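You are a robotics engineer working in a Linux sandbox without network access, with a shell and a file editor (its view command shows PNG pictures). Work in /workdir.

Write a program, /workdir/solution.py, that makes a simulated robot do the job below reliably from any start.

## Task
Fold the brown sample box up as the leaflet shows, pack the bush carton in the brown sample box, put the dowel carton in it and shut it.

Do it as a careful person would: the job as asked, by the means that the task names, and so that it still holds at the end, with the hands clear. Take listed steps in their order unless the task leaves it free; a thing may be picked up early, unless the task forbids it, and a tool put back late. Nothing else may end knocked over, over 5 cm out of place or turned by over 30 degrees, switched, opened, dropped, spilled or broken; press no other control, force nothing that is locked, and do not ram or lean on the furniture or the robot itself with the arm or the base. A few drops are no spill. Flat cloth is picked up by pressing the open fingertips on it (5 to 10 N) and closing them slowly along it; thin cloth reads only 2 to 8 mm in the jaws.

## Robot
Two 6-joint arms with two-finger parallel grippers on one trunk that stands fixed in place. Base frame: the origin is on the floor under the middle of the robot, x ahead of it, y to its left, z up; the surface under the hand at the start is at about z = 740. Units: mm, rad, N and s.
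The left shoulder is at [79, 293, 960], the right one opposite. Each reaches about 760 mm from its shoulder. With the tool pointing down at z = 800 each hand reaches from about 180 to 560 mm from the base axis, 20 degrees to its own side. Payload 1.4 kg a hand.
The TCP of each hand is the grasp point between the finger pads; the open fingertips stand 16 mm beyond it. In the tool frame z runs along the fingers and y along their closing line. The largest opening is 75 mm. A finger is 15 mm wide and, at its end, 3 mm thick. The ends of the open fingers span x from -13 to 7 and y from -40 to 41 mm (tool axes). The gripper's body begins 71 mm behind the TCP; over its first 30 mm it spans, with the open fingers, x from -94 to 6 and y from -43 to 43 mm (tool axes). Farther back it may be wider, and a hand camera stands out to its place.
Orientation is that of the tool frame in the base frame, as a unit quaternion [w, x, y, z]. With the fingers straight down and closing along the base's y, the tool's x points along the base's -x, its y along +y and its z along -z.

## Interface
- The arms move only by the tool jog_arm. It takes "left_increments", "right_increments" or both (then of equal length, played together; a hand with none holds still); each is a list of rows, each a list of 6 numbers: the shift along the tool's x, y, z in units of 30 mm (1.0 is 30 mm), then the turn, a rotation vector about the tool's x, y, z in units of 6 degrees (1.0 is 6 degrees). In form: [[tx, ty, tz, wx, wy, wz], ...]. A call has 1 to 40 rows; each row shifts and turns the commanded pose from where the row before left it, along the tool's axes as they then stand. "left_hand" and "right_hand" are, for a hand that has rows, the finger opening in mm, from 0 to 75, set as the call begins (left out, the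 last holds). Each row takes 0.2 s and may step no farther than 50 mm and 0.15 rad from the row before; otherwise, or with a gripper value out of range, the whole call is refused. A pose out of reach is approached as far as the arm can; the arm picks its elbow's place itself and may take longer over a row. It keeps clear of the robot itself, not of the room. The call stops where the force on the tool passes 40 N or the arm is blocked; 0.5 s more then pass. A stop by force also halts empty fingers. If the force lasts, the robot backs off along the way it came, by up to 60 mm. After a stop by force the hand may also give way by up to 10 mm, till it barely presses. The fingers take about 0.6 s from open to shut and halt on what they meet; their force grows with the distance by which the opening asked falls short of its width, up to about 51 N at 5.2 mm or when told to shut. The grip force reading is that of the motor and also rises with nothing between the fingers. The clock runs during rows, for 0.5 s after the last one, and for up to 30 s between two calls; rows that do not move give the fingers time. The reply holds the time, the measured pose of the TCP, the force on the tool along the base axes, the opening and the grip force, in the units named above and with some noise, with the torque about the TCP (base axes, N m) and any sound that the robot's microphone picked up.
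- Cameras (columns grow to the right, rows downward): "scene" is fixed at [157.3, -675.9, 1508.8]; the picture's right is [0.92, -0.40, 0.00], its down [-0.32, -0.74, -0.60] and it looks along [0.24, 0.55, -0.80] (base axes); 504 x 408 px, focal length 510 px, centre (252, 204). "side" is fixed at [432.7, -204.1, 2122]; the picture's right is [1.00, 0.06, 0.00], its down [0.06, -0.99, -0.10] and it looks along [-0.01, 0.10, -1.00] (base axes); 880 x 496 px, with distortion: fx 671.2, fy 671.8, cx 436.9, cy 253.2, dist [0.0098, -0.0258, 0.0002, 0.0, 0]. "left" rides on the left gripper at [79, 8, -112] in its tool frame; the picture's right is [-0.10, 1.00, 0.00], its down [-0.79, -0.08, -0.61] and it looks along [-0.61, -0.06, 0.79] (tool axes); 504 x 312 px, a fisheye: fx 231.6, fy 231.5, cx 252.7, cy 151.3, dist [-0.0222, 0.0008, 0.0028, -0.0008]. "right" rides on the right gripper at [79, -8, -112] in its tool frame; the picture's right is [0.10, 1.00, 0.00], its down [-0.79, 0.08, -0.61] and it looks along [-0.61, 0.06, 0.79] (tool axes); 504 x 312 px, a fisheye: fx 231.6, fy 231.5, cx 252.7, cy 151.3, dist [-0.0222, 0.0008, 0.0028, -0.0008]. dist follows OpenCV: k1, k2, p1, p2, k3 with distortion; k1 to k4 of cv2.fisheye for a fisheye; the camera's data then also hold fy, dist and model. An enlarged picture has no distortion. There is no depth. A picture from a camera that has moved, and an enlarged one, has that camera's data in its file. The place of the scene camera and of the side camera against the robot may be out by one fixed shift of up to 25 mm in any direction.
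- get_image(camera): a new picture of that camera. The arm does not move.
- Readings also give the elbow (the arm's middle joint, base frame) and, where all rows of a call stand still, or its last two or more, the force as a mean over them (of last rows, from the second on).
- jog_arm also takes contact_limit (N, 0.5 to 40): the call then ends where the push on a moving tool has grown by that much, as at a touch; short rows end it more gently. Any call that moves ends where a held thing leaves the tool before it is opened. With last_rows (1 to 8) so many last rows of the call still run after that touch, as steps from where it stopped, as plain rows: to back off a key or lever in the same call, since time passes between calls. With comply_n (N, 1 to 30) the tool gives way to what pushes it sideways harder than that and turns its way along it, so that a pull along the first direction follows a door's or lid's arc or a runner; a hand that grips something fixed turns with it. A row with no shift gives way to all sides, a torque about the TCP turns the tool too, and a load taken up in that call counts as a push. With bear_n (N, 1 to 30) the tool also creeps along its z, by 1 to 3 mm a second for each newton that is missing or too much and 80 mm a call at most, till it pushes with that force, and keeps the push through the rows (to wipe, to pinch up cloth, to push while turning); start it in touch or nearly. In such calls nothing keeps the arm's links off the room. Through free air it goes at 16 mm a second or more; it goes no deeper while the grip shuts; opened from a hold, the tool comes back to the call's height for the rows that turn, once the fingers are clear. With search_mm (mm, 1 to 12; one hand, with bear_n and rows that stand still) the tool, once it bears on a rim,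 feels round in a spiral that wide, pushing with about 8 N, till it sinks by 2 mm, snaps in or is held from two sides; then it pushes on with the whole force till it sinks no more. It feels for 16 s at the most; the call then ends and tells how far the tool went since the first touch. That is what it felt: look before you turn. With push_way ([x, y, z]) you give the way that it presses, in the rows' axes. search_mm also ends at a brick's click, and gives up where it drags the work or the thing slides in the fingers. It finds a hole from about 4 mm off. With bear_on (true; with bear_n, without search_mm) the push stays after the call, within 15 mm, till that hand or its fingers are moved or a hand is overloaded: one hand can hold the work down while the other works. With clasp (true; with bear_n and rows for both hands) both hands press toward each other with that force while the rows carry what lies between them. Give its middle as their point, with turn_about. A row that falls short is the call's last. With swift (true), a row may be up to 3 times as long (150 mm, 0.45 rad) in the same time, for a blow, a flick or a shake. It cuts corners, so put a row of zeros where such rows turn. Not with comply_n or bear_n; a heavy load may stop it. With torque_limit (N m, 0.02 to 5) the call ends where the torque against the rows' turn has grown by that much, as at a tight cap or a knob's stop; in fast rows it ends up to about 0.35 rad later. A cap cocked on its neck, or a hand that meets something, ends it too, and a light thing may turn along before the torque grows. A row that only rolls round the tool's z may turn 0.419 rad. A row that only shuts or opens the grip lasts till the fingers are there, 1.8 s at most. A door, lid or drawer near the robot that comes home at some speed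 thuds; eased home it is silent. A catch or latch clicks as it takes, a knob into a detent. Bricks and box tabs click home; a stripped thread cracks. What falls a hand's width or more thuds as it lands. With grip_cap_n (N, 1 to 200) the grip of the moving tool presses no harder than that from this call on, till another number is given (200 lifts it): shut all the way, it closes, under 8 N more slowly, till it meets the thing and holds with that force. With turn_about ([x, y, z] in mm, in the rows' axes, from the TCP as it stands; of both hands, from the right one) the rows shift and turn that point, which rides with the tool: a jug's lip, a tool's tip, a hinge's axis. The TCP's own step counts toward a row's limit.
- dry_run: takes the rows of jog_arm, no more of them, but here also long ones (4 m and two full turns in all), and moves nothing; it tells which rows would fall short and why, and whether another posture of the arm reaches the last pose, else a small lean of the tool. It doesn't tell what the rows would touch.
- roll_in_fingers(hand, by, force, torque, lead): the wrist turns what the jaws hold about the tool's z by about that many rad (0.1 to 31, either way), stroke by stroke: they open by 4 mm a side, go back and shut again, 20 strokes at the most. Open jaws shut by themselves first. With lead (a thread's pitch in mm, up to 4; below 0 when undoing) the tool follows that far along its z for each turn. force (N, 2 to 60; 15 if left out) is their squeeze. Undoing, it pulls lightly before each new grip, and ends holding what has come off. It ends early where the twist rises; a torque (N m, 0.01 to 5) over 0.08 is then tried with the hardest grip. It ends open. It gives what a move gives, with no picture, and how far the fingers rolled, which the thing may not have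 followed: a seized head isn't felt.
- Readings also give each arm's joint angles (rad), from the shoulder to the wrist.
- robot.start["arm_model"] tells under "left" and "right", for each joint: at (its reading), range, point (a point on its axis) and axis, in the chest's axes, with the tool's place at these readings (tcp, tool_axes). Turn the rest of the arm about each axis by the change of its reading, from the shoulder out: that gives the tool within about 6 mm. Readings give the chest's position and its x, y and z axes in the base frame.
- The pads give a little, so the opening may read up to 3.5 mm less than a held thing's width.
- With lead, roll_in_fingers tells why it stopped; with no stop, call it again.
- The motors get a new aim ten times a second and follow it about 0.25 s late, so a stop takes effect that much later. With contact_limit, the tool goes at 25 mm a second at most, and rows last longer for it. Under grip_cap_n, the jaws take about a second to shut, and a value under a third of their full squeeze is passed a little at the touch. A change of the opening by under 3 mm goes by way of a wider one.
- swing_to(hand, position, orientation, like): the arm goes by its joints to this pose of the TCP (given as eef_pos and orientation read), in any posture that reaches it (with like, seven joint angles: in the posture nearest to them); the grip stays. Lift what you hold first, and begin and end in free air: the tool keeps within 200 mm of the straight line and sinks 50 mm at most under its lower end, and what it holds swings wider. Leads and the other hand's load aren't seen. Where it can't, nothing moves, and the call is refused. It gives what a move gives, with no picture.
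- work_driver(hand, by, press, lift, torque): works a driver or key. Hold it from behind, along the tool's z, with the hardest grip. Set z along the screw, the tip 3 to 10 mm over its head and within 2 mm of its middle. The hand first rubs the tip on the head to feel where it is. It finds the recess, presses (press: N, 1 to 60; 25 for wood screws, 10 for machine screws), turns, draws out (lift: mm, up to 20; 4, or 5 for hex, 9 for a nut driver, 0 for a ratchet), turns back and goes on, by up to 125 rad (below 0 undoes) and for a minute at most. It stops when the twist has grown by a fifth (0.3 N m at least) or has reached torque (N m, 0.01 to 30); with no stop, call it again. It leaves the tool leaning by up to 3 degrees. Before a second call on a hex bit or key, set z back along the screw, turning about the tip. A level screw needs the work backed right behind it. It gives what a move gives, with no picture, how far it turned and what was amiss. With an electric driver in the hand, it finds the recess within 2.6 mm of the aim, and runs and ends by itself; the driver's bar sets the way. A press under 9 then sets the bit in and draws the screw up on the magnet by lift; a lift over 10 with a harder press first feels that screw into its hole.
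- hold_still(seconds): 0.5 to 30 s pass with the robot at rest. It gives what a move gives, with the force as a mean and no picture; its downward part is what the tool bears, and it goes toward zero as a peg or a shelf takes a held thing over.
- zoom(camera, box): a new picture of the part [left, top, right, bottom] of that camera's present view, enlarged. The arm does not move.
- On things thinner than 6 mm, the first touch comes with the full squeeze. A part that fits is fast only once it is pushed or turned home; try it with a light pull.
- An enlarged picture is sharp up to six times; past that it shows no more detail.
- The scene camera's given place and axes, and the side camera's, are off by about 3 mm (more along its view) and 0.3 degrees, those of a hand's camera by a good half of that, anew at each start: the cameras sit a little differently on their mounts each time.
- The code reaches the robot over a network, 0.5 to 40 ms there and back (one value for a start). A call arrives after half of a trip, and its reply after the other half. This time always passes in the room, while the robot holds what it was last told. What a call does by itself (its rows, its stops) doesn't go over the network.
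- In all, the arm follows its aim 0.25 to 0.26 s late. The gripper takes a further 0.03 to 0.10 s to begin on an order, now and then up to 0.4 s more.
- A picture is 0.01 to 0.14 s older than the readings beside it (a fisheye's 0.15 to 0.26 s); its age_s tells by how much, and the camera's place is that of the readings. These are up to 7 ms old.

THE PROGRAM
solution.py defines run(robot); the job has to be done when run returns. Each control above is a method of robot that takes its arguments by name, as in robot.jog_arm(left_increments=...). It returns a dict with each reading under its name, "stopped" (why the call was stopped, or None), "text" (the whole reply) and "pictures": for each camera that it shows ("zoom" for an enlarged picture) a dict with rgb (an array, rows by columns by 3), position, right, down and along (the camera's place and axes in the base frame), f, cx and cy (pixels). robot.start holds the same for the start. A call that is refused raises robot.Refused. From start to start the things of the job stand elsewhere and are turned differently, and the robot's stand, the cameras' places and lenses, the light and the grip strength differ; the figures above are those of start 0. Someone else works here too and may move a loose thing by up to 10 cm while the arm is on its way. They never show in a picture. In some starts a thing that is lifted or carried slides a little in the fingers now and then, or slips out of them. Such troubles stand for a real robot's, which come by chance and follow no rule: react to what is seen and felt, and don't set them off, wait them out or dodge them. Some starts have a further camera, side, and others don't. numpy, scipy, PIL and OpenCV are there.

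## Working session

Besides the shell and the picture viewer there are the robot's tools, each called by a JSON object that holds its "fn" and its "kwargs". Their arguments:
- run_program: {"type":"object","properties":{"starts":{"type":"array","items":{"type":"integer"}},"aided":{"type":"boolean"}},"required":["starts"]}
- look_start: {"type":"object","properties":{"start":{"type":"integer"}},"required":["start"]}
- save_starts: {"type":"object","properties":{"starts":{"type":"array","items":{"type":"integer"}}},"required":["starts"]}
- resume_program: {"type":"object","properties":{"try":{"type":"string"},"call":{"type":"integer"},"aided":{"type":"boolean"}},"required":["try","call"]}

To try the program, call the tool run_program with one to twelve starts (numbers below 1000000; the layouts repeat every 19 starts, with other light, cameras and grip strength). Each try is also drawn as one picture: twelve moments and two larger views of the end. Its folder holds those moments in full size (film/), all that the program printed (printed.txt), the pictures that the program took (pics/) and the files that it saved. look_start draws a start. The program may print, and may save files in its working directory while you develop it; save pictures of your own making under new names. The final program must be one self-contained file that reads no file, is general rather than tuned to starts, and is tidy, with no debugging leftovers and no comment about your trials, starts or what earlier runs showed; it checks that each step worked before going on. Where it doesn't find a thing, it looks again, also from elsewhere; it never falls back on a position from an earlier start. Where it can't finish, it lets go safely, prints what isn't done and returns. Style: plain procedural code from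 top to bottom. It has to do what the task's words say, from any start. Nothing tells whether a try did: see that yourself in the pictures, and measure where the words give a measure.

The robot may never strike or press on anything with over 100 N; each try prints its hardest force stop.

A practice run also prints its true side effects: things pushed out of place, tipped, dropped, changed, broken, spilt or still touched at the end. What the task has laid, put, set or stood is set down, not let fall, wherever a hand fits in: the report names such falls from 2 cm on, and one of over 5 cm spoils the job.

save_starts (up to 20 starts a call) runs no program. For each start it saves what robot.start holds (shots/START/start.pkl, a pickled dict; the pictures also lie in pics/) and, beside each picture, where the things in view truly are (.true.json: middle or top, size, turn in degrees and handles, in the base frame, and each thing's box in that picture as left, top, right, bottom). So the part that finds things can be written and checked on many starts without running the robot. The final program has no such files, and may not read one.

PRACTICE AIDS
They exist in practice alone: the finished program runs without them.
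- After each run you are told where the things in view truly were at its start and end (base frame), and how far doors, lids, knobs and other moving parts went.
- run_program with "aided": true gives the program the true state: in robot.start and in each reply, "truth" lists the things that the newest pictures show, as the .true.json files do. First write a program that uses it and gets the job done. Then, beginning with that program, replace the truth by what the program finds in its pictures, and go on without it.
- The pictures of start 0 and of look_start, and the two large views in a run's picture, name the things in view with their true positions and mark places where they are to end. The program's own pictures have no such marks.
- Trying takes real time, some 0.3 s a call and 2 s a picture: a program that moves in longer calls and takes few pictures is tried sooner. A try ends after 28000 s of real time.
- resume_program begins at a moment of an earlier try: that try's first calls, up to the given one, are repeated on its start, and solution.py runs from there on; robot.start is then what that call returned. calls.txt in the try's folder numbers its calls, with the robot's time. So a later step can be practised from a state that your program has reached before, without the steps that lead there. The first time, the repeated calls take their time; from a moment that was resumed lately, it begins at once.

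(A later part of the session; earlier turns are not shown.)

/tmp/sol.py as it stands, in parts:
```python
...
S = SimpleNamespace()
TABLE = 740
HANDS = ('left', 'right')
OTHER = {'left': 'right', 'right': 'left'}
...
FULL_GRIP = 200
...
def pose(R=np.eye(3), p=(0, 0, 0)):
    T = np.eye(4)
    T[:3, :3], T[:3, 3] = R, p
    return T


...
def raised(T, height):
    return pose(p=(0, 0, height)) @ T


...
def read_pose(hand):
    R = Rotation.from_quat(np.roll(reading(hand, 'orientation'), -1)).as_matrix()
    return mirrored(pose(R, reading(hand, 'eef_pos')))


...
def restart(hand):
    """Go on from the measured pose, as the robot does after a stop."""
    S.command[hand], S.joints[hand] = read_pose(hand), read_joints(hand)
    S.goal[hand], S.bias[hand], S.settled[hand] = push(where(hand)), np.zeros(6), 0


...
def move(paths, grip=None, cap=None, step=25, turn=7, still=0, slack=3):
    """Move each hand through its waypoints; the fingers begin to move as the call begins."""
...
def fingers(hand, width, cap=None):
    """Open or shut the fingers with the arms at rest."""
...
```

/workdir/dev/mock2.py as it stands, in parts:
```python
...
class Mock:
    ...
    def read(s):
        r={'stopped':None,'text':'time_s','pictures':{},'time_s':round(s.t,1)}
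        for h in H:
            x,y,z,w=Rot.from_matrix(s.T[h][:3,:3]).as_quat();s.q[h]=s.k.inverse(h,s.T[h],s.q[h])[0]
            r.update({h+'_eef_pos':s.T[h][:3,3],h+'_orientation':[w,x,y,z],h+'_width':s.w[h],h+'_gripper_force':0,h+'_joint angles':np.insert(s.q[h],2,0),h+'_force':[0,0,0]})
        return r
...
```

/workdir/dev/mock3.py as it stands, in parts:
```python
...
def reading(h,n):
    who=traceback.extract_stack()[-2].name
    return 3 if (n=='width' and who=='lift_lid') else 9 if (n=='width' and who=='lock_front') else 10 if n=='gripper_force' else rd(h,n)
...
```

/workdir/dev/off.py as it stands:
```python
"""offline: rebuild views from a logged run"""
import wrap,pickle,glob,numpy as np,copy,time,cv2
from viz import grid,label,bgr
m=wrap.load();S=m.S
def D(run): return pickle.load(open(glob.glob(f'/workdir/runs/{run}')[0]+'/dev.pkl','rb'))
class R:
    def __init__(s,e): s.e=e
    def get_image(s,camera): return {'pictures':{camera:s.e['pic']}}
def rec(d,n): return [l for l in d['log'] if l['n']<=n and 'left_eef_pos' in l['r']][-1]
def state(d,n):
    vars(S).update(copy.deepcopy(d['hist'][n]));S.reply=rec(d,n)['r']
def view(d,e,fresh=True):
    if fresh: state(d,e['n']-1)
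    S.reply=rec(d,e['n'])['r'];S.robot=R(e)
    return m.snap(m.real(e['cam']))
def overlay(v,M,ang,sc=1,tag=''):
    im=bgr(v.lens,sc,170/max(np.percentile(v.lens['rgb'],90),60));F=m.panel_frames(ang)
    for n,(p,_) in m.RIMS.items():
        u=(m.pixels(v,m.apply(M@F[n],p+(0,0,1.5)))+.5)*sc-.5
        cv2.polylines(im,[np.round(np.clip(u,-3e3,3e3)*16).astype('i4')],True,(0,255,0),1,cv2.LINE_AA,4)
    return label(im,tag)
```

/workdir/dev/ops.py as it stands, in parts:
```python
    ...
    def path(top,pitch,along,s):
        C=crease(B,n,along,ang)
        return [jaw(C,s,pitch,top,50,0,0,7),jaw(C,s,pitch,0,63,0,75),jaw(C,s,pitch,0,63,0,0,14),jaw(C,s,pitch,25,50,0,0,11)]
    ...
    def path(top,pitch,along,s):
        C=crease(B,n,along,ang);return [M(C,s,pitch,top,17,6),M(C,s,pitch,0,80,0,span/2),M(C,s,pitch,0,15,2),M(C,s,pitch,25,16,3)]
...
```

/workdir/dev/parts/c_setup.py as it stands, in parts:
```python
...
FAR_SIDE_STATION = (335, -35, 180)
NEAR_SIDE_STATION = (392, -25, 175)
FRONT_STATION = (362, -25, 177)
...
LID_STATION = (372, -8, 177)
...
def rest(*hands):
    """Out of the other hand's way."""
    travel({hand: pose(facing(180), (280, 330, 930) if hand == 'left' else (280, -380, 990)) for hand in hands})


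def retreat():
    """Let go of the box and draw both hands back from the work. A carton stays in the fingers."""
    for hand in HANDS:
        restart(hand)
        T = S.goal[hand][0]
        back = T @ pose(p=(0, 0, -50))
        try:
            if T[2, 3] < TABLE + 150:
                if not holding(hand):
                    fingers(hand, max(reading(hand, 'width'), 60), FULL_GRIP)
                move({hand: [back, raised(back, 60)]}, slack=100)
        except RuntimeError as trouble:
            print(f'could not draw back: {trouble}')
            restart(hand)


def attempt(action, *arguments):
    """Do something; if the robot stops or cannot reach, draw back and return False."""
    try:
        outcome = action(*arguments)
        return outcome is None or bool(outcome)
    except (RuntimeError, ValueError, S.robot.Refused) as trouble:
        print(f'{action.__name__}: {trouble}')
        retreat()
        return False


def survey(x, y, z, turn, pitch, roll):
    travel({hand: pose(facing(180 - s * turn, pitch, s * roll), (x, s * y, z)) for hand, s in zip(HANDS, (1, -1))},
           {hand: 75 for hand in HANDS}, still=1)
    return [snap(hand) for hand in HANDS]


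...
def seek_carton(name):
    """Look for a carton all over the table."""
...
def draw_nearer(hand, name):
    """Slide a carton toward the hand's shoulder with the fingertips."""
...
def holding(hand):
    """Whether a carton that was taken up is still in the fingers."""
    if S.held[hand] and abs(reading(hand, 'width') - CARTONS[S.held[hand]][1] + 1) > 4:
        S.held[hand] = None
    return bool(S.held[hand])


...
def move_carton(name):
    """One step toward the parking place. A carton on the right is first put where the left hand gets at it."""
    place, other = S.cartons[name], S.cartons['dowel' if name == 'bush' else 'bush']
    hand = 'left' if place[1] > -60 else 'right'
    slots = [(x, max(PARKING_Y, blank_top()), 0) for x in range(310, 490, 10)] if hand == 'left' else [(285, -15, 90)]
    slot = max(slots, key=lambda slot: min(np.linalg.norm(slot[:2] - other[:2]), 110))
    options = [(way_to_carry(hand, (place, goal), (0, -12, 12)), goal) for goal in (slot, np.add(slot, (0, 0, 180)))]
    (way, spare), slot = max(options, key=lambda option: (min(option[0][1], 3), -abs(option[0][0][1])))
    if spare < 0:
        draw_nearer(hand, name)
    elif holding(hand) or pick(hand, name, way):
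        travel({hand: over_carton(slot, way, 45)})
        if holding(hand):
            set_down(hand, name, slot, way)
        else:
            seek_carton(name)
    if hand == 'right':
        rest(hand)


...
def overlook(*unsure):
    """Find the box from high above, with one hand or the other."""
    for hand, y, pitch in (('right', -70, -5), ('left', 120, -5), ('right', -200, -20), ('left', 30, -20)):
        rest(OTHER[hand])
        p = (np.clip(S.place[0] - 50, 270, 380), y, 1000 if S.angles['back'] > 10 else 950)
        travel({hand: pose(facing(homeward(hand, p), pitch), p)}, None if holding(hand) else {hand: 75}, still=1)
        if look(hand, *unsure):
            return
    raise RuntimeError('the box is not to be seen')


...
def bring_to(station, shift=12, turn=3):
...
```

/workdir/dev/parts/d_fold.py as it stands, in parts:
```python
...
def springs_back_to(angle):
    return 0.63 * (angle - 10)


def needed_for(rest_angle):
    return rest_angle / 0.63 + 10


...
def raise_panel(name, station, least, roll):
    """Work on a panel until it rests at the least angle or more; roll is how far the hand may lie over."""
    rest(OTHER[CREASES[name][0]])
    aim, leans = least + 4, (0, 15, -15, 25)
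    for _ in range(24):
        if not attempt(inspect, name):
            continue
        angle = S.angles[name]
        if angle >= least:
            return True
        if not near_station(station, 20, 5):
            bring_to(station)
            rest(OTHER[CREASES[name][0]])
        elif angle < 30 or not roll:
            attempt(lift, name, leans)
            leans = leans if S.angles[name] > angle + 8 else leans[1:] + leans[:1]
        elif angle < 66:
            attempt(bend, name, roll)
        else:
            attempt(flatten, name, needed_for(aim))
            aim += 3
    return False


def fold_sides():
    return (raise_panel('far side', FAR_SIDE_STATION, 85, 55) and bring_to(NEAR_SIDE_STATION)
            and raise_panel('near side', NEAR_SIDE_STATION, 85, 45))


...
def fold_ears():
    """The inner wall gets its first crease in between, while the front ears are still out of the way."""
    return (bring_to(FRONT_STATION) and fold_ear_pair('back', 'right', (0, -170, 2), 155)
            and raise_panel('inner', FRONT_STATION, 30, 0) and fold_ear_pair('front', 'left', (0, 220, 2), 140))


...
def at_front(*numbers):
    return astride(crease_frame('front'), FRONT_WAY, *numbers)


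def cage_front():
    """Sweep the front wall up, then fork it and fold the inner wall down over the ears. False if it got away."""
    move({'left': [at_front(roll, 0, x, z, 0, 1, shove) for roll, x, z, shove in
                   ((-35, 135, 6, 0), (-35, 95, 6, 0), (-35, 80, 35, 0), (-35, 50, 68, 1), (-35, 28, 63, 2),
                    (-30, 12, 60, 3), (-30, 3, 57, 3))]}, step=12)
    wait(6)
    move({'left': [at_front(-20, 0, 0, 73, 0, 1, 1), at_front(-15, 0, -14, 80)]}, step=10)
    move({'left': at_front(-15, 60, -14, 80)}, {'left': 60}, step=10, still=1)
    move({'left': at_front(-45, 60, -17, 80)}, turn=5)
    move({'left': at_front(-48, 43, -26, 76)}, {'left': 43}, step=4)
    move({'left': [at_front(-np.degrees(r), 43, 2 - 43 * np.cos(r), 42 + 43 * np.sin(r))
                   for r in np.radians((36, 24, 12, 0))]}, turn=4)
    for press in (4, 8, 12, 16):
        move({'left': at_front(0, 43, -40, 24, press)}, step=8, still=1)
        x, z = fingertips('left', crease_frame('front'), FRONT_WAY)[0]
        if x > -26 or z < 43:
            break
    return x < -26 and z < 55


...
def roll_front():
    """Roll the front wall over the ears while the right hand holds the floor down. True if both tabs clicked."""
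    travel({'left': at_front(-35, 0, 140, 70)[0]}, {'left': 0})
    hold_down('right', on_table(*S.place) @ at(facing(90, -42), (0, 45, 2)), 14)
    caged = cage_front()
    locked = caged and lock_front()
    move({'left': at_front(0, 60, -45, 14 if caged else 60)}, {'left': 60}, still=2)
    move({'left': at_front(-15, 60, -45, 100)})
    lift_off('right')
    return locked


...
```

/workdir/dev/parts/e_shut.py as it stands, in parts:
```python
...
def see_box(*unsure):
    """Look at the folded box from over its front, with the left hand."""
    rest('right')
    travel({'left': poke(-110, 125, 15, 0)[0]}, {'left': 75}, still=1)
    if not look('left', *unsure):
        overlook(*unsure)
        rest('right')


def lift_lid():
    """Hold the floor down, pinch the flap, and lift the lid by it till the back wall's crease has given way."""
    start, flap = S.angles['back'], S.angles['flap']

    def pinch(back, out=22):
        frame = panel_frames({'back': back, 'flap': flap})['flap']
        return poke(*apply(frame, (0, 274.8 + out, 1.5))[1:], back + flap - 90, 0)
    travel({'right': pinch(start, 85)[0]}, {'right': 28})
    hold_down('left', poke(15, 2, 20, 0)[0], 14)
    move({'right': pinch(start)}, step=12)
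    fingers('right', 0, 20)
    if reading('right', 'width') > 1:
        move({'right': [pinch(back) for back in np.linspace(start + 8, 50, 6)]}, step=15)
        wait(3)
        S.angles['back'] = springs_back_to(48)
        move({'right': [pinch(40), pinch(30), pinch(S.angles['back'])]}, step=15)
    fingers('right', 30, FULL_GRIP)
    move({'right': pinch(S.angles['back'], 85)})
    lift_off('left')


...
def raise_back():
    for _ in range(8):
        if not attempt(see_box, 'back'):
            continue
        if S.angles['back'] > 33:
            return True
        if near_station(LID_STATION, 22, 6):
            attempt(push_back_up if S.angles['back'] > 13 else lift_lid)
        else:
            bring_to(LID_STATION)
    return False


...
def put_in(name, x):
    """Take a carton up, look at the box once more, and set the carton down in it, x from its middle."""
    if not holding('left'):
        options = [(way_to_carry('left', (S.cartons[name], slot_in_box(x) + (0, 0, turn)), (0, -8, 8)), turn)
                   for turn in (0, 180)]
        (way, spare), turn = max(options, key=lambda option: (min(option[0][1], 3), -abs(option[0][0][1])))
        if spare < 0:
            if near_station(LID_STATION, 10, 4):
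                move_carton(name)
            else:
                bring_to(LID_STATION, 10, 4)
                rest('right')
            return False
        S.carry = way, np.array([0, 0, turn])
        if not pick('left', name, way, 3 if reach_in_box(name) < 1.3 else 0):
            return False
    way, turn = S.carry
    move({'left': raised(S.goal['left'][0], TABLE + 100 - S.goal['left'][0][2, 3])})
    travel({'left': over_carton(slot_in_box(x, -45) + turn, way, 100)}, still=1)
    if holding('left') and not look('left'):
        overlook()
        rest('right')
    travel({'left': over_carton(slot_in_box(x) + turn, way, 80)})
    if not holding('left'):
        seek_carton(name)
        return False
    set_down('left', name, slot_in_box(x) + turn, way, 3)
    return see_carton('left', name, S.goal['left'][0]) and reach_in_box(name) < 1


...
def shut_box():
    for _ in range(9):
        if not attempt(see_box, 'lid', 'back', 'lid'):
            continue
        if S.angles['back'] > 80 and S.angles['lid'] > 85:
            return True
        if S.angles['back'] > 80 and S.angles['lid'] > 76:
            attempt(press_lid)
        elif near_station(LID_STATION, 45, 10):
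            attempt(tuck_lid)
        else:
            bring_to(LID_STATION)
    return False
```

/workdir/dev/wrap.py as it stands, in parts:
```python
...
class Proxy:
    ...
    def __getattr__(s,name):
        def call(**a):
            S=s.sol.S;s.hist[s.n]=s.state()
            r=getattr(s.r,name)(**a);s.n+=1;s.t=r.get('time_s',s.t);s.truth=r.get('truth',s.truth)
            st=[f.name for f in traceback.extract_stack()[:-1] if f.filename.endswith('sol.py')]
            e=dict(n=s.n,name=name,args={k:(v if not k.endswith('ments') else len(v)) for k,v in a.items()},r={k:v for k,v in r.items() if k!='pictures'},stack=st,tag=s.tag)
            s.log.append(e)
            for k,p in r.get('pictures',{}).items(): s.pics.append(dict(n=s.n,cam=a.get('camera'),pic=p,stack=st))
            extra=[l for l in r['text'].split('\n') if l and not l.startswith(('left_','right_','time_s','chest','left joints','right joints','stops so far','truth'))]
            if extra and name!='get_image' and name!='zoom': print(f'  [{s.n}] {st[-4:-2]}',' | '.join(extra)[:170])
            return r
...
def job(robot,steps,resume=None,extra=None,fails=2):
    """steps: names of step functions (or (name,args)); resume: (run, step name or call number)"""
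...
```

```bash
cd /workdir; for s in 13 14 16; do echo == $s; grep "look" runs/071_start$s/notes.txt | grep "side" | cut -c1-110 | awk '{print $1,$2,$(NF-1),$NF}' | tr '\n' ';' | cut -c1-1800; echo; done
```

```text
== 13
71 t98 fside 2/0;85 t116 fside 2/0;99 t133 fside 6/6;115 t156 fside 24/25;132 t180 fside 29/30;150 t204 fside 37/38;162 t223 fside 37/38;172 t246 fside 81/80;188 t271 fside 82/80;205 t297 fside 82/81;218 t314 fside 82/81;236 t343 fside 82/81;249 t359 fside 82/81;268 t387 fside 82/81;281 t404 fside 82/81;300 t433 fside 83/81;313 t450 fside 82/81;332 t477 fside 92/81;342 t492 fside 92/81;345 t496 fside 92/81;361 t516 fside 92/81;377 t539 fside 92/81;395 t565 fside 92/81;405 t586 fside 92/80;423 t613 fside 92/80;441 t641 fside 92/80;460 t672 fside 92/80;470 t686 fside 92/80;473 t689 fside 92/80;492 t720 fside 92/80;511 t749 fside 92/80;521 t764 fside 92/79;524 t768 fbear -39/-1;538 t806 fbear -2/-1;551 t839 fbear 92/91;554 t846 inne 9/0;568 t864 inne 5/0;586 t889 inne 19/16;604 t913 inne 23/22;624 t943 inne 33/32;627 t949 nbear 92/88;641 t987 nbear 92/88;654 t1018 nbear 92/88;

== 14
62 t89 fside -1/0;79 t122 fside 21/20;98 t158 fside 28/28;117 t193 fside 34/34;127 t220 fside 84/83;142 t244 fside 85/83;158 t271 fside 85/83;176 t300 fside 86/83;189 t318 nside 1/0;205 t340 nside 18/19;221 t363 nside 32/34;231 t385 fside 86/82;249 t412 fside 86/82;259 t426 fside 86/82;262 t428 fside 86/82;281 t458 fside 86/82;291 t472 fside 86/82;294 t474 fside 86/82;313 t504 fside 86/82;323 t517 fside 86/82;326 t520 fside 86/82;345 t550 fside 86/82;364 t579 fside 86/82;374 t592 fside 86/82;377 t595 fside 86/82;396 t623 fside 86/81;406 t636 fside 86/81;409 t639 fside 86/81;428 t668 fside 86/81;447 t695 fside 86/81;457 t709 fside 86/81;460 t712 fside 86/81;479 t739 fside 86/81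;489 t752 fside 86/81;492 t755 fside 86/81;511 t783 fside 86/81;521 t796 fside 86/81;524 t799 fside 86/81;534 t812 fside 86/81;537 t815 fbear -1/-0;550 t851 fbear -1/-0;564 t883 fbear 91/91;567 t889 inne 0/0;584 t914 inne 15/16;602 t939 inne 27/29;623 t971 inne 46/47;626 t977 ffear -2/-0;639 t1014 ffear -1/-0;

== 16
71 t102 fside 2/0;87 t122 fside 11/12;104 t146 fside 27/29;121 t169 fside 37/38;131 t192 fside 84/84;147 t218 fside 84/84;164 t244 fside 85/84;177 t263 nside 1/0;193 t284 nside 14/15;210 t308 nside 29/30;228 t333 nside 47/48;238 t354 nside 78/77;255 t382 nside 84/83;274 t413 nside 85/84;293 t443 nside 85/84;306 t460 nside 85/84;325 t490 nside 85/84;344 t520 nside 85/84;357 t536 nside 85/84;376 t565 nside 85/84;384 t576 nside 85/84;397 t592 nside 85/84;416 t621 nside 85/84;435 t651 nside 85/84;448 t667 nside 85/84;467 t697 nside 85/84;486 t726 nside 85/84;526 t811 fbear 92/90;529 t818 inne 0/0;542 t835 inne 1/2;559 t858 inne 15/16;576 t882 inne 28/28;596 t908 inne 32/33;599 t912 nbear 93/89;
```

```bash
cd /workdir/dev; grep -n "40 N" ../runs/071_start16/printed.txt | cut -c1-60; python3 tr.py 071_start16 761 772 | cut -c1-170; python3 tr.py 071_start16 803 813 | cut -c1-170;  python3 tr.py 071_start16 238 275 | cut -c1-150; python3 tr.py 071_start16 376 384 | cut -c1-170
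```

```text
6:  [380] ['attempt', 'flatten'] stopped in row 1 (right han
7:flatten: stopped in row 1 (right hand): the force on the t
18:  [770] ['raise_panel', 'attempt'] stopped in row 1 (righ
19:lift: stopped in row 1 (right hand): the force on the too
21:  [811] ['raise_panel', 'attempt'] stopped in row 1 (righ
22:lift: stopped in row 1 (right hand): the force on the too
762 travel l [ 126 -307  174][ 129 -382  174] w75 G0 F2  [392 -19 178]  
763 travel r [ 97 221  90][172 221  91] w75 G0 F3    
765 travel r [ 88 223  76][144 223  76] w56 G0 F2    
766 lift r [ 81 216  11][137 216   8] w56 G0 F2    
767 lift r [ 86 222   0][142 222  -3] w56 G0 F4    
768 lift r [ 88 221  -1][143 221  -3] w56 G0 F19    
769 fingers r [ 90 221  -1][138 221  -3] w49 G4 F20    
770 fingers r [ 91 223   0][139 223  -2] w48 G0 F4    stopped in row 1 (right hand): the force on the tool passed 
771 fingers r [ 85 221   0][144 221  -3] w60 G0 F1    
772 retreat r [ 87 224 107][147 224 104] w60 G0 F2    
803 lift r [ 91 219   3][142 218  51] w70 G0 F6 nwing:20 [392 -19 178]  
804 lift r [ 72 215  81][142 215  81] w70 G0 F4    
805 travel r [ 94 222  90][169 222  90] w75 G0 F2    
807 travel r [ 80 216  79][134 216  79] w54 G0 F0    
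808 lift r [ 84 215  13][138 215  10] w54 G0 F1    
809 lift r [ 85 216   1][139 216  -2] w54 G0 F5    
810 lift r [ 87 217   1][141 217  -2] w54 G0 F20    
811 fingers r [ 83 215   3][133 215  -1] w51 G0 F1    stopped in row 1 (right hand): the force on the tool passed 
812 fingers r [ 82 217   2][143 217  -1] w60 G0 F2    
813 retreat r [ 85 230 106][146 230 104] w60 G0 F2    
239 travel r [40 55 82][115  55  90] w75 G0 F3  [396 -28 173]  
240 flatten r [32 56  2][106  56  14] w75 G0 F14 nside:79 [399 -28 173]  
241 flatten r [31 57  2][95 57 40] w74 G0 F14 nside:94   
242 flatten r [32 56  2][87 56 36] w65 G0 F13 nside:103   
243 flatten r [34 55  3][80 55 31] w54 G0 F13 nside:112   
244 flatten r [35 55  2][73 55 26] w44 G0 F13 nside:122   
245 flatten r [36 54  2][68 54 22] w37 G0 F12 nside:132   
246 flatten r [41 55  3][67 55 19] w31 G3 F12 nside:136 nfear:-3 nbear:-3   
247 flatten r [44 55  4][66 55 18] w26 G4 F13 nside:139 nfear:-5 nbear:-5   
248 flatten r [47 56  6][64 55 18] w21 G5 F12 nfear:-7 nbear:-7   
249 flatten nside:141 nfear:-9 nbear:-9 [400 -28 173]  
250 flatten r [43 56  3][70 55 21] w32 G0 F9 nside:129 nfear:0 nbear:0   
251 flatten r [42 56  3][86 55 32] w53 G0 F8 nside:104 [402 -29 173]  
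252 flatten r [42 56  3][104  55  43] w74 G0 F9 nside:83   
253 flatten r [43 55 81][118  56  82] w75 G0 F1    
254 travel r [19 40 89][94 40 89] w75 G0 F2    
256 travel r [40 35 78][115  35  86] w75 G0 F4    
257 flatten r [33 39  3][107  39  15] w75 G0 F12    
258 flatten r [31 40  4][95 39 41] w74 G0 F16 nside:95   
259 flatten r [32 40  4][88 40 37] w65 G0 F13 nside:104   
260 flatten r [34 40  4][80 39 32] w54 G0 F12 nside:114   
261 flatten r [35 39  4][73 39 27] w45 G0 F12 nside:123   
262 flatten r [38 39  4][68 39 23] w36 G0 F12 nside:134   
263 flatten r [42 40  3][68 39 20] w31 G4 F13 nside:136 nfear:-4 nbear:-4 [404 -29 173]  
264 flatten r [45 40  5][67 39 19] w26 G4 F13 nside:139 nfear:-5 nbear:-5   
265 flatten r [48 40  6][66 39 18] w22 G4 F12 nfear:-7 nbear:-7   
266 flatten r [50 40  7][64 40 18] w18 G4 F12 nside:140 [407 -31 173]  
267 flatten r [52 40  9][63 40 17] w13 G4 F13 nfear:-10 nbear:-10   
268 flatten  [409 -31 173]  
269 flatten r [46 40  4][66 40 18] w25 G2 F8 nside:137 nfear:-6 nbear:-6   
270 flatten r [46 40  4][87 39 32] w50 G0 F8 nside:105 nfear:-0 nbear:-0   
271 flatten r [46 39  4][107  37  46] w74 G0 F8 nside:84   
272 flatten r [43 35 84][118  36  85] w75 G0 F1  [411 -32 173]  
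273 travel r [18 41 90][93 41 90] w75 G0 F6    
275 travel r [41 35 80][115  35  88] w75 G0 F7    
377 travel r [41 37 80][116  37  88] w75 G0 F3  [409 -31 175]  
378 flatten r [33 39  3][106  39  15] w74 G0 F14    
379 flatten r [31 40  4][95 39 41] w74 G0 F14 nside:95   
380 flatten r [40 42  8][95 40 42] w65 G1 F2    stopped in row 1 (right hand): the force on the tool passed 
381 fingers r [39 42  8][95 40 42] w65 G0 F2    
382 retreat r [-19  31  93][ 41  33 119] w65 G0 F8 nside:84 [418 -33 175]  
383 travel r [16 39 84][91 39 83] w75 G0 F4    
```

```bash
cd /workdir; for s in 13 16; do echo == $s; grep "look" runs/071_start$s/notes.txt | awk '$1>650' | sed 's/look //; s/d\[[^]]*\]//' | cut -c1-110 ; done
```

```text
== 13
654 t1018 l  [375 -39 176]   nside 100/82 nfear 82/81 ffear 82/82 nbear 92/88 
686 t1088 l  [376 -37 176]   nbear 92/88 fron 88/90 
689 t1096 r  [376 -37 176]   nbear 92/88 fwing 1/0 
704 t1115 r  [375 -37 175]   nbear 92/88 fwing 4/3 
720 t1137 r  [377 -38 174]   nbear 92/88 fwing 21/23 
738 t1162 r  [377 -34 173]   nbear 92/88 fwing 30/32 
748 t1194 r  [376 -38 172]   nbear 92/88 fwing 88/86 
758 t1214 r  [391 -21 177]   nbear 92/88 
761 t1218 r  [392 -21 177]   nbear 92/88 nwing -4/0 
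776 t1237 r  [391 -20 177]   nbear 92/88 nwing 11/16 
792 t1259 r  [392 -20 178]   nbear 92/88 nwing 29/32 
811 t1287 r  [394 -21 178]   nbear 92/88 nwing 53/54 
821 t1318 r  [395 -23 177]   nbear 92/88 nwing 80/79 
838 t1345 r  [401 -22 179]   nbear 92/88 nwing 81/80 
856 t1373 r  [401 -21 180]   nbear 92/88 nwing 95/94 
866 t1389 r  [377  -5 177]   nbear 92/88 
869 t1392 r  [373  -8 177]   nbear 92/88 flap -1/1 
884 t1411 r  [376  -9 177]   nbear 92/88 flap 7/10 
901 t1435 r  [374  -7 177]   nbear 92/88 flap 24/28 
917 t1457 r  [375 -10 177]   nbear 92/88 flap 51/53 
920 t1462 l  [377 -10 177]   nbear 92/88 back 0/0 
934 t1490 l  [377 -10 177]   nbear 92/88 back 14/14 
945 t1521 l  [378  -9 177]   back 42/42 
953 t1533 l  [375  -9 177]    
967 t1553 l  [375 -10 177]    
976 t1565 l  [379  -9 178]   back 39/42 lid 4/nan 
982 t1579 l  [376  -8 177]   lid 53/55 flap 51/51 
1005 t1620 l  [378  -8 177]   back 91/88 lid 89/94 
== 16
658 t1050 l  [373 -32 175]   nbear 93/89 fron 88/90 
661 t1058 r  [373 -34 175]   nbear 93/89 fwing -1/0 
675 t1076 r  [371 -33 173]   nbear 93/89 fwing 8/7 
691 t1096 r  [373 -34 172]   nbear 93/89 fwing 19/21 
710 t1123 r  [369 -36 174]   nbear 93/89 fwing 15/16 
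724 t1142 r  [368 -35 173]   nbear 93/89 fwing 15/19 
741 t1166 r  [366 -32 173]   nbear 93/89 fwing 35/36 
751 t1197 r  [372 -44 175]   nbear 93/89 fwing 90/89 
761 t1218 r  [392 -20 177]   nbear 93/89 
764 t1222 r  [393 -20 177]   nbear 93/89 nwing -5/0 
774 t1233 r  [392 -19 178]   nbear 93/89 nwing -5/0 
788 t1251 r  [393 -19 179]   nbear 93/89 nwing -5/0 
806 t1276 r  [392 -20 178]   nbear 93/89 nwing 16/20 
815 t1286 r  [393 -21 178]   nbear 93/89 nwing 14/20 
830 t1307 r  [395 -20 179]   nbear 93/89 nwing 29/32 
847 t1331 r  [393 -21 178]   nbear 93/89 nwing 50/51 
858 t1368 r  [390 -19 178]   nbear 93/89 nwing 80/79 
875 t1396 r  [393 -19 179]   nbear 93/89 nwing 87/86 
885 t1411 r  [378  -6 177]   nbear 93/89 
888 t1414 r  [377 -10 177]   nbear 93/89 flap -1/1 
901 t1431 r  [377  -8 177]   nbear 93/89 flap 2/5 
917 t1453 r  [377  -6 177]   nbear 93/88 flap 19/24 
933 t1476 r  [377  -6 177]   nbear 93/88 flap 34/38 
949 t1498 r  [378 -10 178]   nbear 93/88 flap 51/52 
952 t1503 l  [377 -10 177]   nbear 93/88 back 1/0 
966 t1531 l  [377  -9 177]   nbear 93/88 back 14/14 
977 t1562 l  [378  -8 177]   back 42/42 
985 t1574 l  [377  -8 177]    
999 t1594 l  [377  -8 177]    
1008 t1605 l  [378  -8 177]   back 41/42 lid 1/nan 
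1014 t1619 l  [374  -8 177]   lid 52/54 flap 51/50 
1037 t1660 l  [379  -4 178]   back 92/89 lid 87/94 
```

```bash
cd /workdir/dev; python3 tr.py 071_start16 952 977 | cut -c1-150; python3 tr.py 071_start16 1008 1037 | cut -c1-170; python3 tr.py 071_start16 627 652 | cut -c1-170
```

```text
953 travel r [  5 339  62][  5 317  79] w28 G0 F6  [377  -6 177]  
954 travel l [ 1 14 73] w0 G36 F4    
955 hold_down l [ 2 10  0] w0 G35 F15    
956 lift_lid r [ -1 301  13][  0 279  30] w28 G0 F3    
957 fingers r [  0 291  19] w3 G22 F2    
958 lift_lid r [  1 202 174] w3 G22 F6 back:41 lid:12 flap:48   
959 lift_lid    
960 lift_lid r [ -1 265 106] w3 G22 F1 back:24 lid:3   
961 fingers r [ -1 278 102][ -1 249 110] w30 G0 F0 back:20   
962 lift_lid r [  0 294 157][  0 264 165] w30 G0 F3 back:14 lid:-1   
963 lift_off l [-1 13 70] w0 G35 F1    
964 travel r [ 77 391 233][ 78 361 233] w30 G0 F2    
965 travel l [ -2 -71 137][  -2 -143  117] w75 G0 F3    
967 travel r [  0 337 108] w0 G34 F3    
968 travel l [  0 -12  74] w0 G38 F1    
969 hold_down l [  3 -15   0] w0 G38 F14    
970 push_back_up r [  1 259  21] w0 G34 F2 flap:50   
971 push_back_up r [  2  60 169] w0 G34 F6 back:90 lid:10   
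972 push_back_up    
973 push_back_up r [ -1 294 111] w0 G34 F1 nbear:90 back:42 lid:0   
974 lift_off l [  1 -13  70] w0 G38 F1    
975 travel r [ 75 379 234] w0 G34 F6    
976 travel l [ -2 -72 135][  -2 -145  115] w75 G0 F3    
1009 travel l [  -3 -108   73] w0 G39 F1 r [  2 302 129] w0 G34 F3  [377  -6 177]  
1010 swing_lid l [ -3 -79  53] w0 G38 F2    
1011 swing_lid r [  1  -1 121] w0 G34 F8 back:90 lid:52   
1012 swing_lid l [   3 -120  178] w0 G38 F7 r [ -1   5 110] w0 G34 F3 lid:54   
1013 travel l [  3 -98 189][   3 -139  170] w45 G0 F2    
1015 tuck_lid l [  2 -26 179][  2 -67 160] w45 G0 F3    
1016 tuck_lid l [  1 -26 151][  1 -67 133] w45 G0 F2 flap:52   
1017 travel r [ -1  72 146] w0 G34 F3    
1018 travel r [  0 100  92] w0 G34 F2    
1019 stand_behind r [-2 87 18] w0 G34 F2    
1020 stand_behind r [ 2 82 -2] w0 G34 F14    
1021 fold l [  1 -27 146][  1 -68 127] w45 G0 F3 flap:64   
1022 fold l [  1 -19 134][  1 -60 115] w45 G0 F4 back:84 lid:63 flap:78   
1023 fold l [  1 -17 128][  1 -57 109] w45 G1 F6 flap:88   
1024 fold l [  1 -14 119][  1 -55  99] w45 G1 F4 lid:67 flap:99   
1025 fold l [ -2 -11 108][ -3 -52  88] w45 G1 F3 flap:110   
1026 fold l [ -2 -10 102][ -3 -51  82] w45 G2 F3 lid:69 nwing:87 flap:113 [378  -8 177]  
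1027 fold l [ -3 -12  90][ -3 -52  70] w45 G2 F9 back:86 lid:74 flap:116   
1028 tuck_lid l [ -2 -16  82][ -3 -60  73] w45 G4 F3 lid:78 flap:107   
1029 tuck_lid l [ -3 -13  78][ -3 -87  66] w75 G1 F3 back:88 flap:95   
1030 tuck_lid l [ -1 -27  52][  -1 -102   52] w75 G1 F4 back:90 lid:92 flap:88   
1031 tuck_lid    
1032 tuck_lid r [  0 110  68] w0 G34 F6    
1033 tuck_lid l [  1 -26  65][   1 -101   65] w75 G0 F3 back:89 flap:86   
1034 tuck_lid l [  1 -30 129][   1 -105  124] w75 G0 F2    
1035 travel r [ 74 372 232] w0 G34 F5    
1036 travel l [ -2 -74 135][  -2 -147  117] w75 G0 F6    
627 travel l [  52 -218   72] w0 G34 F2  [374 -32 174]  
628 travel r [ 0 46 73] w0 G38 F4    
629 hold_down r [ 6 49  4] w0 G39 F22    
630 cage_front l [ 56 -75  69] w0 G34 F8 nside:79 nfear:83 ffear:84 fron:63 top:12 inne:88   
631 cage_front    
632 cage_front l [ 58 -68  86] w0 G34 F10 fside:81 fron:67 top:6 inne:73   
633 cage_front l [ 59 -63  86][  59 -121   70] w60 G0 F2 fron:61 inne:83   
634 cage_front l [ 58 -62  85][  59 -104   43] w60 G0 F1 fron:63 inne:80   
635 cage_front l [ 58 -59  81][ 59 -89  50] w43 G1 F4 nfear:87 ffear:87 fron:79 inne:67   
636 cage_front l [ 59 -39  62][ 59 -82  62] w43 G0 F9 nfear:92 ffear:92 fron:91 top:9 inne:87   
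637 cage_front l [ 57 -39  55][ 58 -82  55] w43 G0 F12 inne:94   
638 cage_front l [ 57 -40  51][ 58 -83  51] w43 G0 F15 top:10 inne:98   
639 cage_front l [ 57 -41  47][ 58 -84  47] w43 G0 F18 nside:81 top:12 inne:101   
640 cage_front l [ 57 -41  43][ 58 -84  43] w43 G0 F20 top:14 inne:104   
641 lock_front l [ 58 -57  45][ 58 -77  44] w20 G50 F13 nside:84 fside:84 nfear:90 ffear:90 top:19 inne:116   
642 lock_front l [ 58 -44  29][ 58 -78  29] w33 G3 F9 top:21 inne:119   
643 lock_front l [ 58 -66  29][ 58 -78  29] w11 G44 F10 nside:87 fside:87 top:47 inne:125   
644 lock_front l [ 59 -69  29][ 59 -78  29] w9 G18 F3 top:56 inne:122   
645 lock_front l [ 62 -69  25][ 62 -77  25] w8 G34 F21 top:59 inne:120   
646 lock_front l [ 62 -68  25][ 62 -77  25] w8 G35 F21    
647 lock_front l [ 66 -69  24][ 66 -79  23] w9 G17 F20  [373 -30 176]  
648 lock_front l [ 64 -69  24][ 65 -79  25] w10 G23 F21 top:68 inne:112   
649 lock_front l [ 66 -70  23][ 66 -79  22] w9 G18 F21    
650 lock_front l [ 64 -69  23][ 65 -78  23] w9 G16 F20 top:71 inne:109   
651 lock_front l [ 65 -69  22][ 65 -84  22] w16 G0 F20 nside:89 fside:89 top:81 inne:99   
652 lock_front l [ 60 -67  24][ 60 -83  24] w16 G0 F3    
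```

View /workdir/runs/071_start16/film.png

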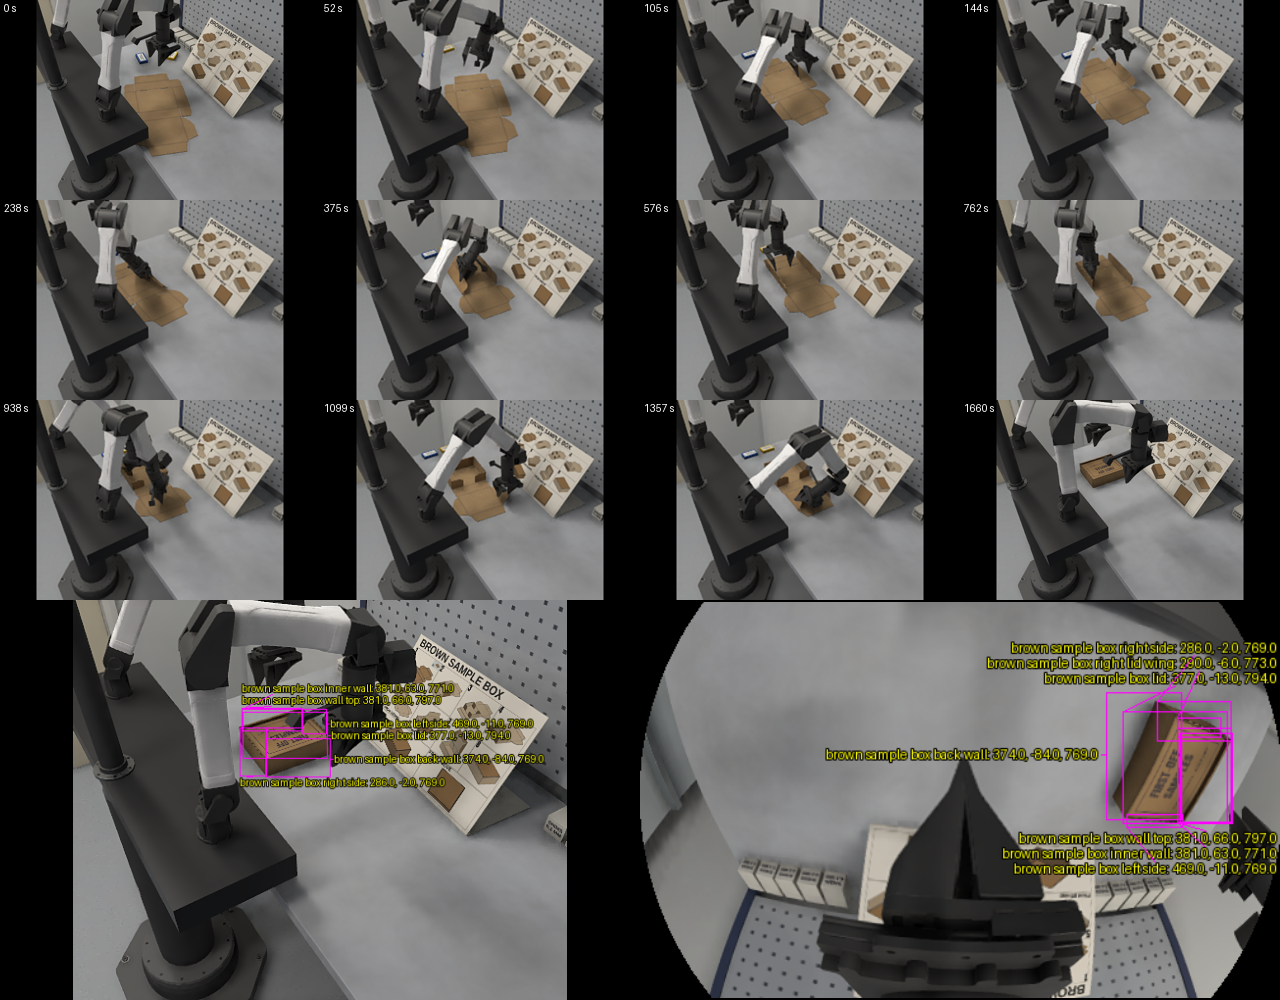

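```bash
cd /workdir/dev; python3 - <<'E'
def sub(p,a,b):
    p='parts/'+p;s=open(p).read();assert s.count(a)==1,(p,a,s.count(a));open(p,'w').write(s.replace(a,b))
sub('d_fold.py',"""                   ((-35, 135, 6, 0), (-35, 95, 6, 0), (-35, 80, 35, 0), (-35, 50, 68, 1), (-35, 28, 63, 2),
                    (-30, 12, 60, 3), (-30, 3, 57, 3))]}, step=12)""",
"""                   ((-42, 135, 6, 0), (-42, 78, 6, 1), (-42, 68, 30, 1), (-40, 50, 52, 1), (-35, 28, 62, 2),
                    (-30, 12, 60, 3), (-30, 3, 57, 3))]}, step=12)""")
sub('d_fold.py',"at_front(-35, 0, 140, 70)","at_front(-42, 0, 140, 70)")
sub('d_fold.py',"""            attempt(flatten, name, needed_for(aim))
            aim += 3""","""            attempt(flatten, name, needed_for(aim))
            aim, least = aim + 3, least - 1.5""")
sub('d_fold.py','''"""Work on a panel until it rests at the least angle or more; roll is how far the hand may lie over."""''',
'''"""Work on a panel until it rests at the least angle, or nearly where flattening gains no more.
    roll is how far the hand may lie over."""''')
sub('d_fold.py',"aim, leans = least + 4, (0, 15, -15, 25)","aim, leans = 90, (0, 15, -15, 25)")
sub('d_fold.py',"""raise_panel('far side', FAR_SIDE_STATION, 85, 55)""","""raise_panel('far side', FAR_SIDE_STATION, 81, 55)""")
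sub('d_fold.py',"""raise_panel('near side', NEAR_SIDE_STATION, 85, 45)""","""raise_panel('near side', NEAR_SIDE_STATION, 81, 45)""")
sub('d_fold.py',"raise_panel('inner', FRONT_STATION, 30, 0)","raise_panel('inner', FRONT_STATION, 26, 0)")
sub('e_shut.py',"S.angles['back'] > 13 else","S.angles['back'] > 10 else")
sub('e_shut.py',"np.linspace(start + 8, 50, 6)","np.linspace(start + 8, 56, 6)")
sub('e_shut.py',"S.angles['back'] = springs_back_to(48)","S.angles['back'] = springs_back_to(42)")
sub('e_shut.py',"S.angles['lid'] > 85:","S.angles['lid'] > 84:")
sub('c_setup.py',"""    (way, spare), slot = max(options, key=lambda option: (min(option[0][1], 3), -abs(option[0][0][1])))
    if spare < 0:
        draw_nearer(hand, name)""","""    (way, spare), slot = max(options, key=lambda option: (min(option[0][1], 3), -abs(option[0][0][1])))
    rest(OTHER[hand])
    if spare < 0:
        draw_nearer(hand, name)""")
sub('c_setup.py',"""            seek_carton(name)
    if hand == 'right':
        rest(hand)
""","""            seek_carton(name)
""")
s=open('parts/c_setup.py').read()
a=s.index("def retreat():");b=s.index("def attempt(")
s=s[:a]+'''def retreat():
    """Let go of the box and draw both hands back, the higher one first. A carton stays in the fingers."""
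    for hand in sorted(HANDS, key=lambda hand: -read_pose(hand)[2, 3]):
        for drawn_back in (50, 0):
            restart(hand)
            T, aside = S.goal[hand][0], pose(p=(0, 30 if hand == 'left' else -30, 0))
            try:
                if T[2, 3] > TABLE + 150:
                    move({hand: aside @ T}, slack=100)
                    break
                if not holding(hand):
                    fingers(hand, max(reading(hand, 'width'), 60), FULL_GRIP)
                T = T @ pose(p=(0, 0, -drawn_back))
                move({hand: [T, raised(T, 30), aside @ raised(T, 110 - drawn_back)]}, slack=100)
                break
            except RuntimeError as trouble:
                print(f'could not draw back: {trouble}')
                restart(hand)


'''+s[b:]
open('parts/c_setup.py','w').write(s)
E
python3 mock3.py 14 fold_front '(369,-25,177)' "{'near side':85,'far side':84,'inner':47}" | head; python3 mock3.py 14 fold_front '(350,-10,180)' "{'near side':85,'far side':84,'inner':47}" | head -5;  python3 mock3.py 14 fold_front '(375,-40,173)' "{'near side':85,'far side':84,'inner':47}" | head -5; python3 mock3.py 6 raise_back '(372,-8,177)' "{'near side':89,'far side':89,'front':90,'top':80,'inner':100,'back':0,'flap':52,'near wing':88,'far wing':88}" | head -5
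for i in $(seq 0 18); do python3 mock3.py $i park_cartons | tr '\n' ' '; echo; done
```

```text
14 fold_front True t 94 calls 45 [369. -25. 177.]
14 fold_front True t 94 calls 45 [350. -10. 180.]
14 fold_front True t 94 calls 45 [375. -40. 173.]
6 raise_back True t 60 calls 26 [372.  -8. 177.]
0 park_cartons True t 14 calls 11 [ 389. -144.  185.] 
1 park_cartons True t 43 calls 30 [ 443. -338.  164.] 
2 park_cartons True t 42 calls 30 [ 294. -165.  203.] 
3 park_cartons True t 31 calls 21 [ 352. -135.  167.] 
4 park_cartons True t 28 calls 20 [ 424. -219.  183.] 
5 park_cartons True t 41 calls 30 [ 363. -188.  159.] 
6 park_cartons True t 30 calls 21 [452. -59. 153.] 
7 park_cartons True t 41 calls 30 [ 374. -312.  193.] 
8 park_cartons True t 15 calls 11 [356. -63. 197.] 
9 park_cartons True t 30 calls 21 [319. -74. 158.] 
10 park_cartons True t 14 calls 10 [472. -40. 183.] 
11 park_cartons True t 29 calls 21 [ 403. -283.  192.] 
12 park_cartons True t 28 calls 21 [ 443. -142.  197.] 
13 park_cartons True t 33 calls 21 [ 360. -174.  163.] 
14 park_cartons True t 29 calls 20 [411. -92. 198.] 
15 park_cartons True t 85 calls 50 [425. 182. 192.] 
16 park_cartons True t 47 calls 30 [ 335. -211.  158.] 
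17 park_cartons True t 51 calls 39 [ 346. -152.  204.] 
18 park_cartons True t 41 calls 30 [ 310. -222.  174.] 
```

```bash
cd /workdir/dev; python3 - <<'E'
def sub(p,a,b):
    s=open(p).read();assert s.count(a)==1,(p,a,s.count(a));open(p,'w').write(s.replace(a,b))
sub('parts/c_setup.py',"""def survey(x, y, z, turn, pitch, roll):
""","""def survey(x, y, z, turn, pitch, roll):
    z = max(z, 1000) if S.angles['back'] > 10 else z
""")
sub('parts/e_shut.py',"""    if not holding('left'):
        options = [(way_to_carry""","""    rest('right')
    if not holding('left'):
        options = [(way_to_carry""")
sub('parts/e_shut.py',"""                bring_to(LID_STATION, 10, 4)
                rest('right')
""","""                bring_to(LID_STATION, 10, 4)
""")
sub('wrap.py',"if extra and name!='get_image' and name!='zoom':","if extra and name!='get_image' and name!='zoom' and 'left the tool' not in extra[0]:")
E
cat > /workdir/solution.py <<'E'
import sys; sys.path.insert(0,'/workdir/dev')
import wrap
def run(robot):
    wrap.job(robot,['fold_front'],resume=('071_start14',653),fails=6)
E
cp /workdir/solution.py /tmp/res.py; cat > /workdir/dev/full.py <<'E'
import sys; sys.path.insert(0,'/workdir/dev')
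import wrap
def run(robot):
    wrap.job(robot,['find_blank','park_cartons','lay_out_blank','fold_sides','fold_ears','fold_front','crease_lid','raise_back','pack_bush','pack_dowel','shut_box'],fails=12)
E
cp /workdir/dev/full.py /workdir/solution.py
```

```text
(no output)
```

```bash
cp /tmp/res.py /workdir/solution.py; tail -3 /workdir/runs/071_start14/calls.txt | cut -c1-150; sed -n 652,655p /workdir/runs/071_start14/calls.txt | cut -c1-150
```

```text
723 1231.1 s jog_arm
724 1234.3 s jog_arm
725 1234.4 s get_image
652 1046.0 s jog_arm
653 1046.0 s get_image
654 1049.1 s jog_arm
655 1052.2 s jog_arm
```

{"fn": "resume_program", "kwargs": {"try": "071_start14", "call": 653, "aided": true}}

```text
start 14: the program ran to its end; ended at 1164 s after 51 calls; force stops 0; side effects: none; picture: runs/072_start14/film.png
truly, at the start (base frame, mm): brown sample box middle [411.0, -92.0, 741.0], turned -162.0 degrees; bush carton middle [638.0, 313.0, 748.0], turned -8.0 degrees; brown sample box inside top [412.0, -94.0, 743.0], turned -162.0 degrees; dowel carton middle [485.0, 258.0, 748.0], turned 49.0 degrees; brown sample box right lid wing middle [374.0, -322.0, 741.0], turned to 0.0 degrees (shut 90.0, open 0.0); brown sample box lid flap middle [505.0, -375.0, 741.0], turned to 0.0 degrees (shut 90.0, open 0.0); brown sample box lid middle [475.0, -285.0, 741.0], turned to 0.0 degrees (shut 90.0, open 0.0); brown sample box right back ear middle [330.0, -227.0, 741.0], turned to 0.0 degrees (shut 90.0, open 0.0); brown sample box back wall middle [444.0, -191.0, 741.0], turned to -0.0 degrees (shut 90.0, open 0.0); brown sample box left lid wing middle [579.0, -254.0, 741.0], turned to 0.0 degrees (shut 90.0, open 0.0); brown sample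 box right side middle [298.0, -130.0, 741.0], turned to -0.0 degrees (shut 90.0, open 0.0); brown sample box left back ear middle [556.0, -152.0, 741.0], turned to 0.0 degrees (shut 90.0, open 0.0)
truly, at the end (base frame, mm): brown sample box middle [368.0, -45.0, 741.0], turned 179.0 degrees; bush carton middle [494.0, 309.0, 748.0], turned -8.0 degrees; brown sample box inside top [368.0, -47.0, 743.0], turned 179.0 degrees; dowel carton middle [309.0, 248.0, 748.0], turned 1.0 degrees; brown sample box wall top middle [369.0, 28.0, 797.0], turned to 78.8 degrees (shut 90.0, open 0.0); brown sample box front wall middle [369.0, 32.0, 769.0], turned to 89.6 degrees (shut 90.0, open 0.0); brown sample box inner wall middle [369.0, 24.0, 771.0], turned to 100.4 degrees (shut 90.0, open 0.0); brown sample box left front ear middle [432.0, 27.0, 770.0], turned to 89.6 degrees (shut 90.0, open 0.0); brown sample box right front ear middle [307.0, 30.0, 770.0], turned to 89.6 degrees (shut 90.0, open 0.0); brown sample box left side middle [460.0, -47.0, 769.0], turned to 88.8 degrees (shut 90.0, open 0.0); brown sample box right side middle [276.0, -43.0, 769.0], turned to 88.8 degrees (shut 90.0, open 0.0); brown sample box left back ear middle [429.0, -120.0, 770.0], turned to 90.4 degrees (shut 90.0, open 0.0); brown sample box right back ear middle [303.0, -118.0, 770.0], turned to 88.9 degrees (shut 90.0, open 0.0); brown sample box back wall middle [365.0, -150.0, 742.0], turned to 0.1 degrees (shut 90.0, open 0.0); brown sample box lid flap middle [361.0, -343.0, 742.0], turned to 0.1 degrees (shut 90.0, open 0.0); brown sample box right lid wing middle [255.0, -249.0, 742.0], turned to 0.1 degrees (shut 90.0, open 0.0)
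truly, parts that move: brown sample box right lid wing turns from 90 (shut) to 0 (open) degrees: 0 at the start, 0 to 0.2 on the way, 0.1 at the end; brown sample box lid flap turns from 90 (shut) to 0 (open) degrees: 0 at the start, 0 to 0.1 on the way, 0.1 at the end; brown sample box lid turns from 90 (shut) to 0 (open) degrees: 0 at the start, -0.3 to 1 on the way, -0.1 at the end; brown sample box right back ear turns from 90 (shut) to 0 (open) degrees: 0 at the start, -11.2 to 151.6 on the way, 88.9 at the end; brown sample box back wall turns from 90 (shut) to 0 (open) degrees: -0 at the start, -1.4 to 1.6 on the way, 0.1 at the end; brown sample box left lid wing turns from 90 (shut) to 0 (open) degrees: 0 at the start, 0 to 0.3 on the way, 0.2 at the end; brown sample box right side turns from 90 (shut) to 0 (open) degrees: -0 at the start, -0 to 141.5 on the way, 88.8 at the end; brown sample box left back ear turns from 90 (shut) to 0 (open) degrees: 0 at the start, -11.1 to 153.8 on the way, 90.4 at the end
  [697] ['roll_front', 'lock_front'] heard: click, click
== fold_front True call 704 t1164 [368 -45 179]
wall 79 near side:89 far side:89 near front ear:90 far front ear:90 near back ear:89 far back ear:90 front:90 top:79 inner:100 back:0 near wing:0 flap:0
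```

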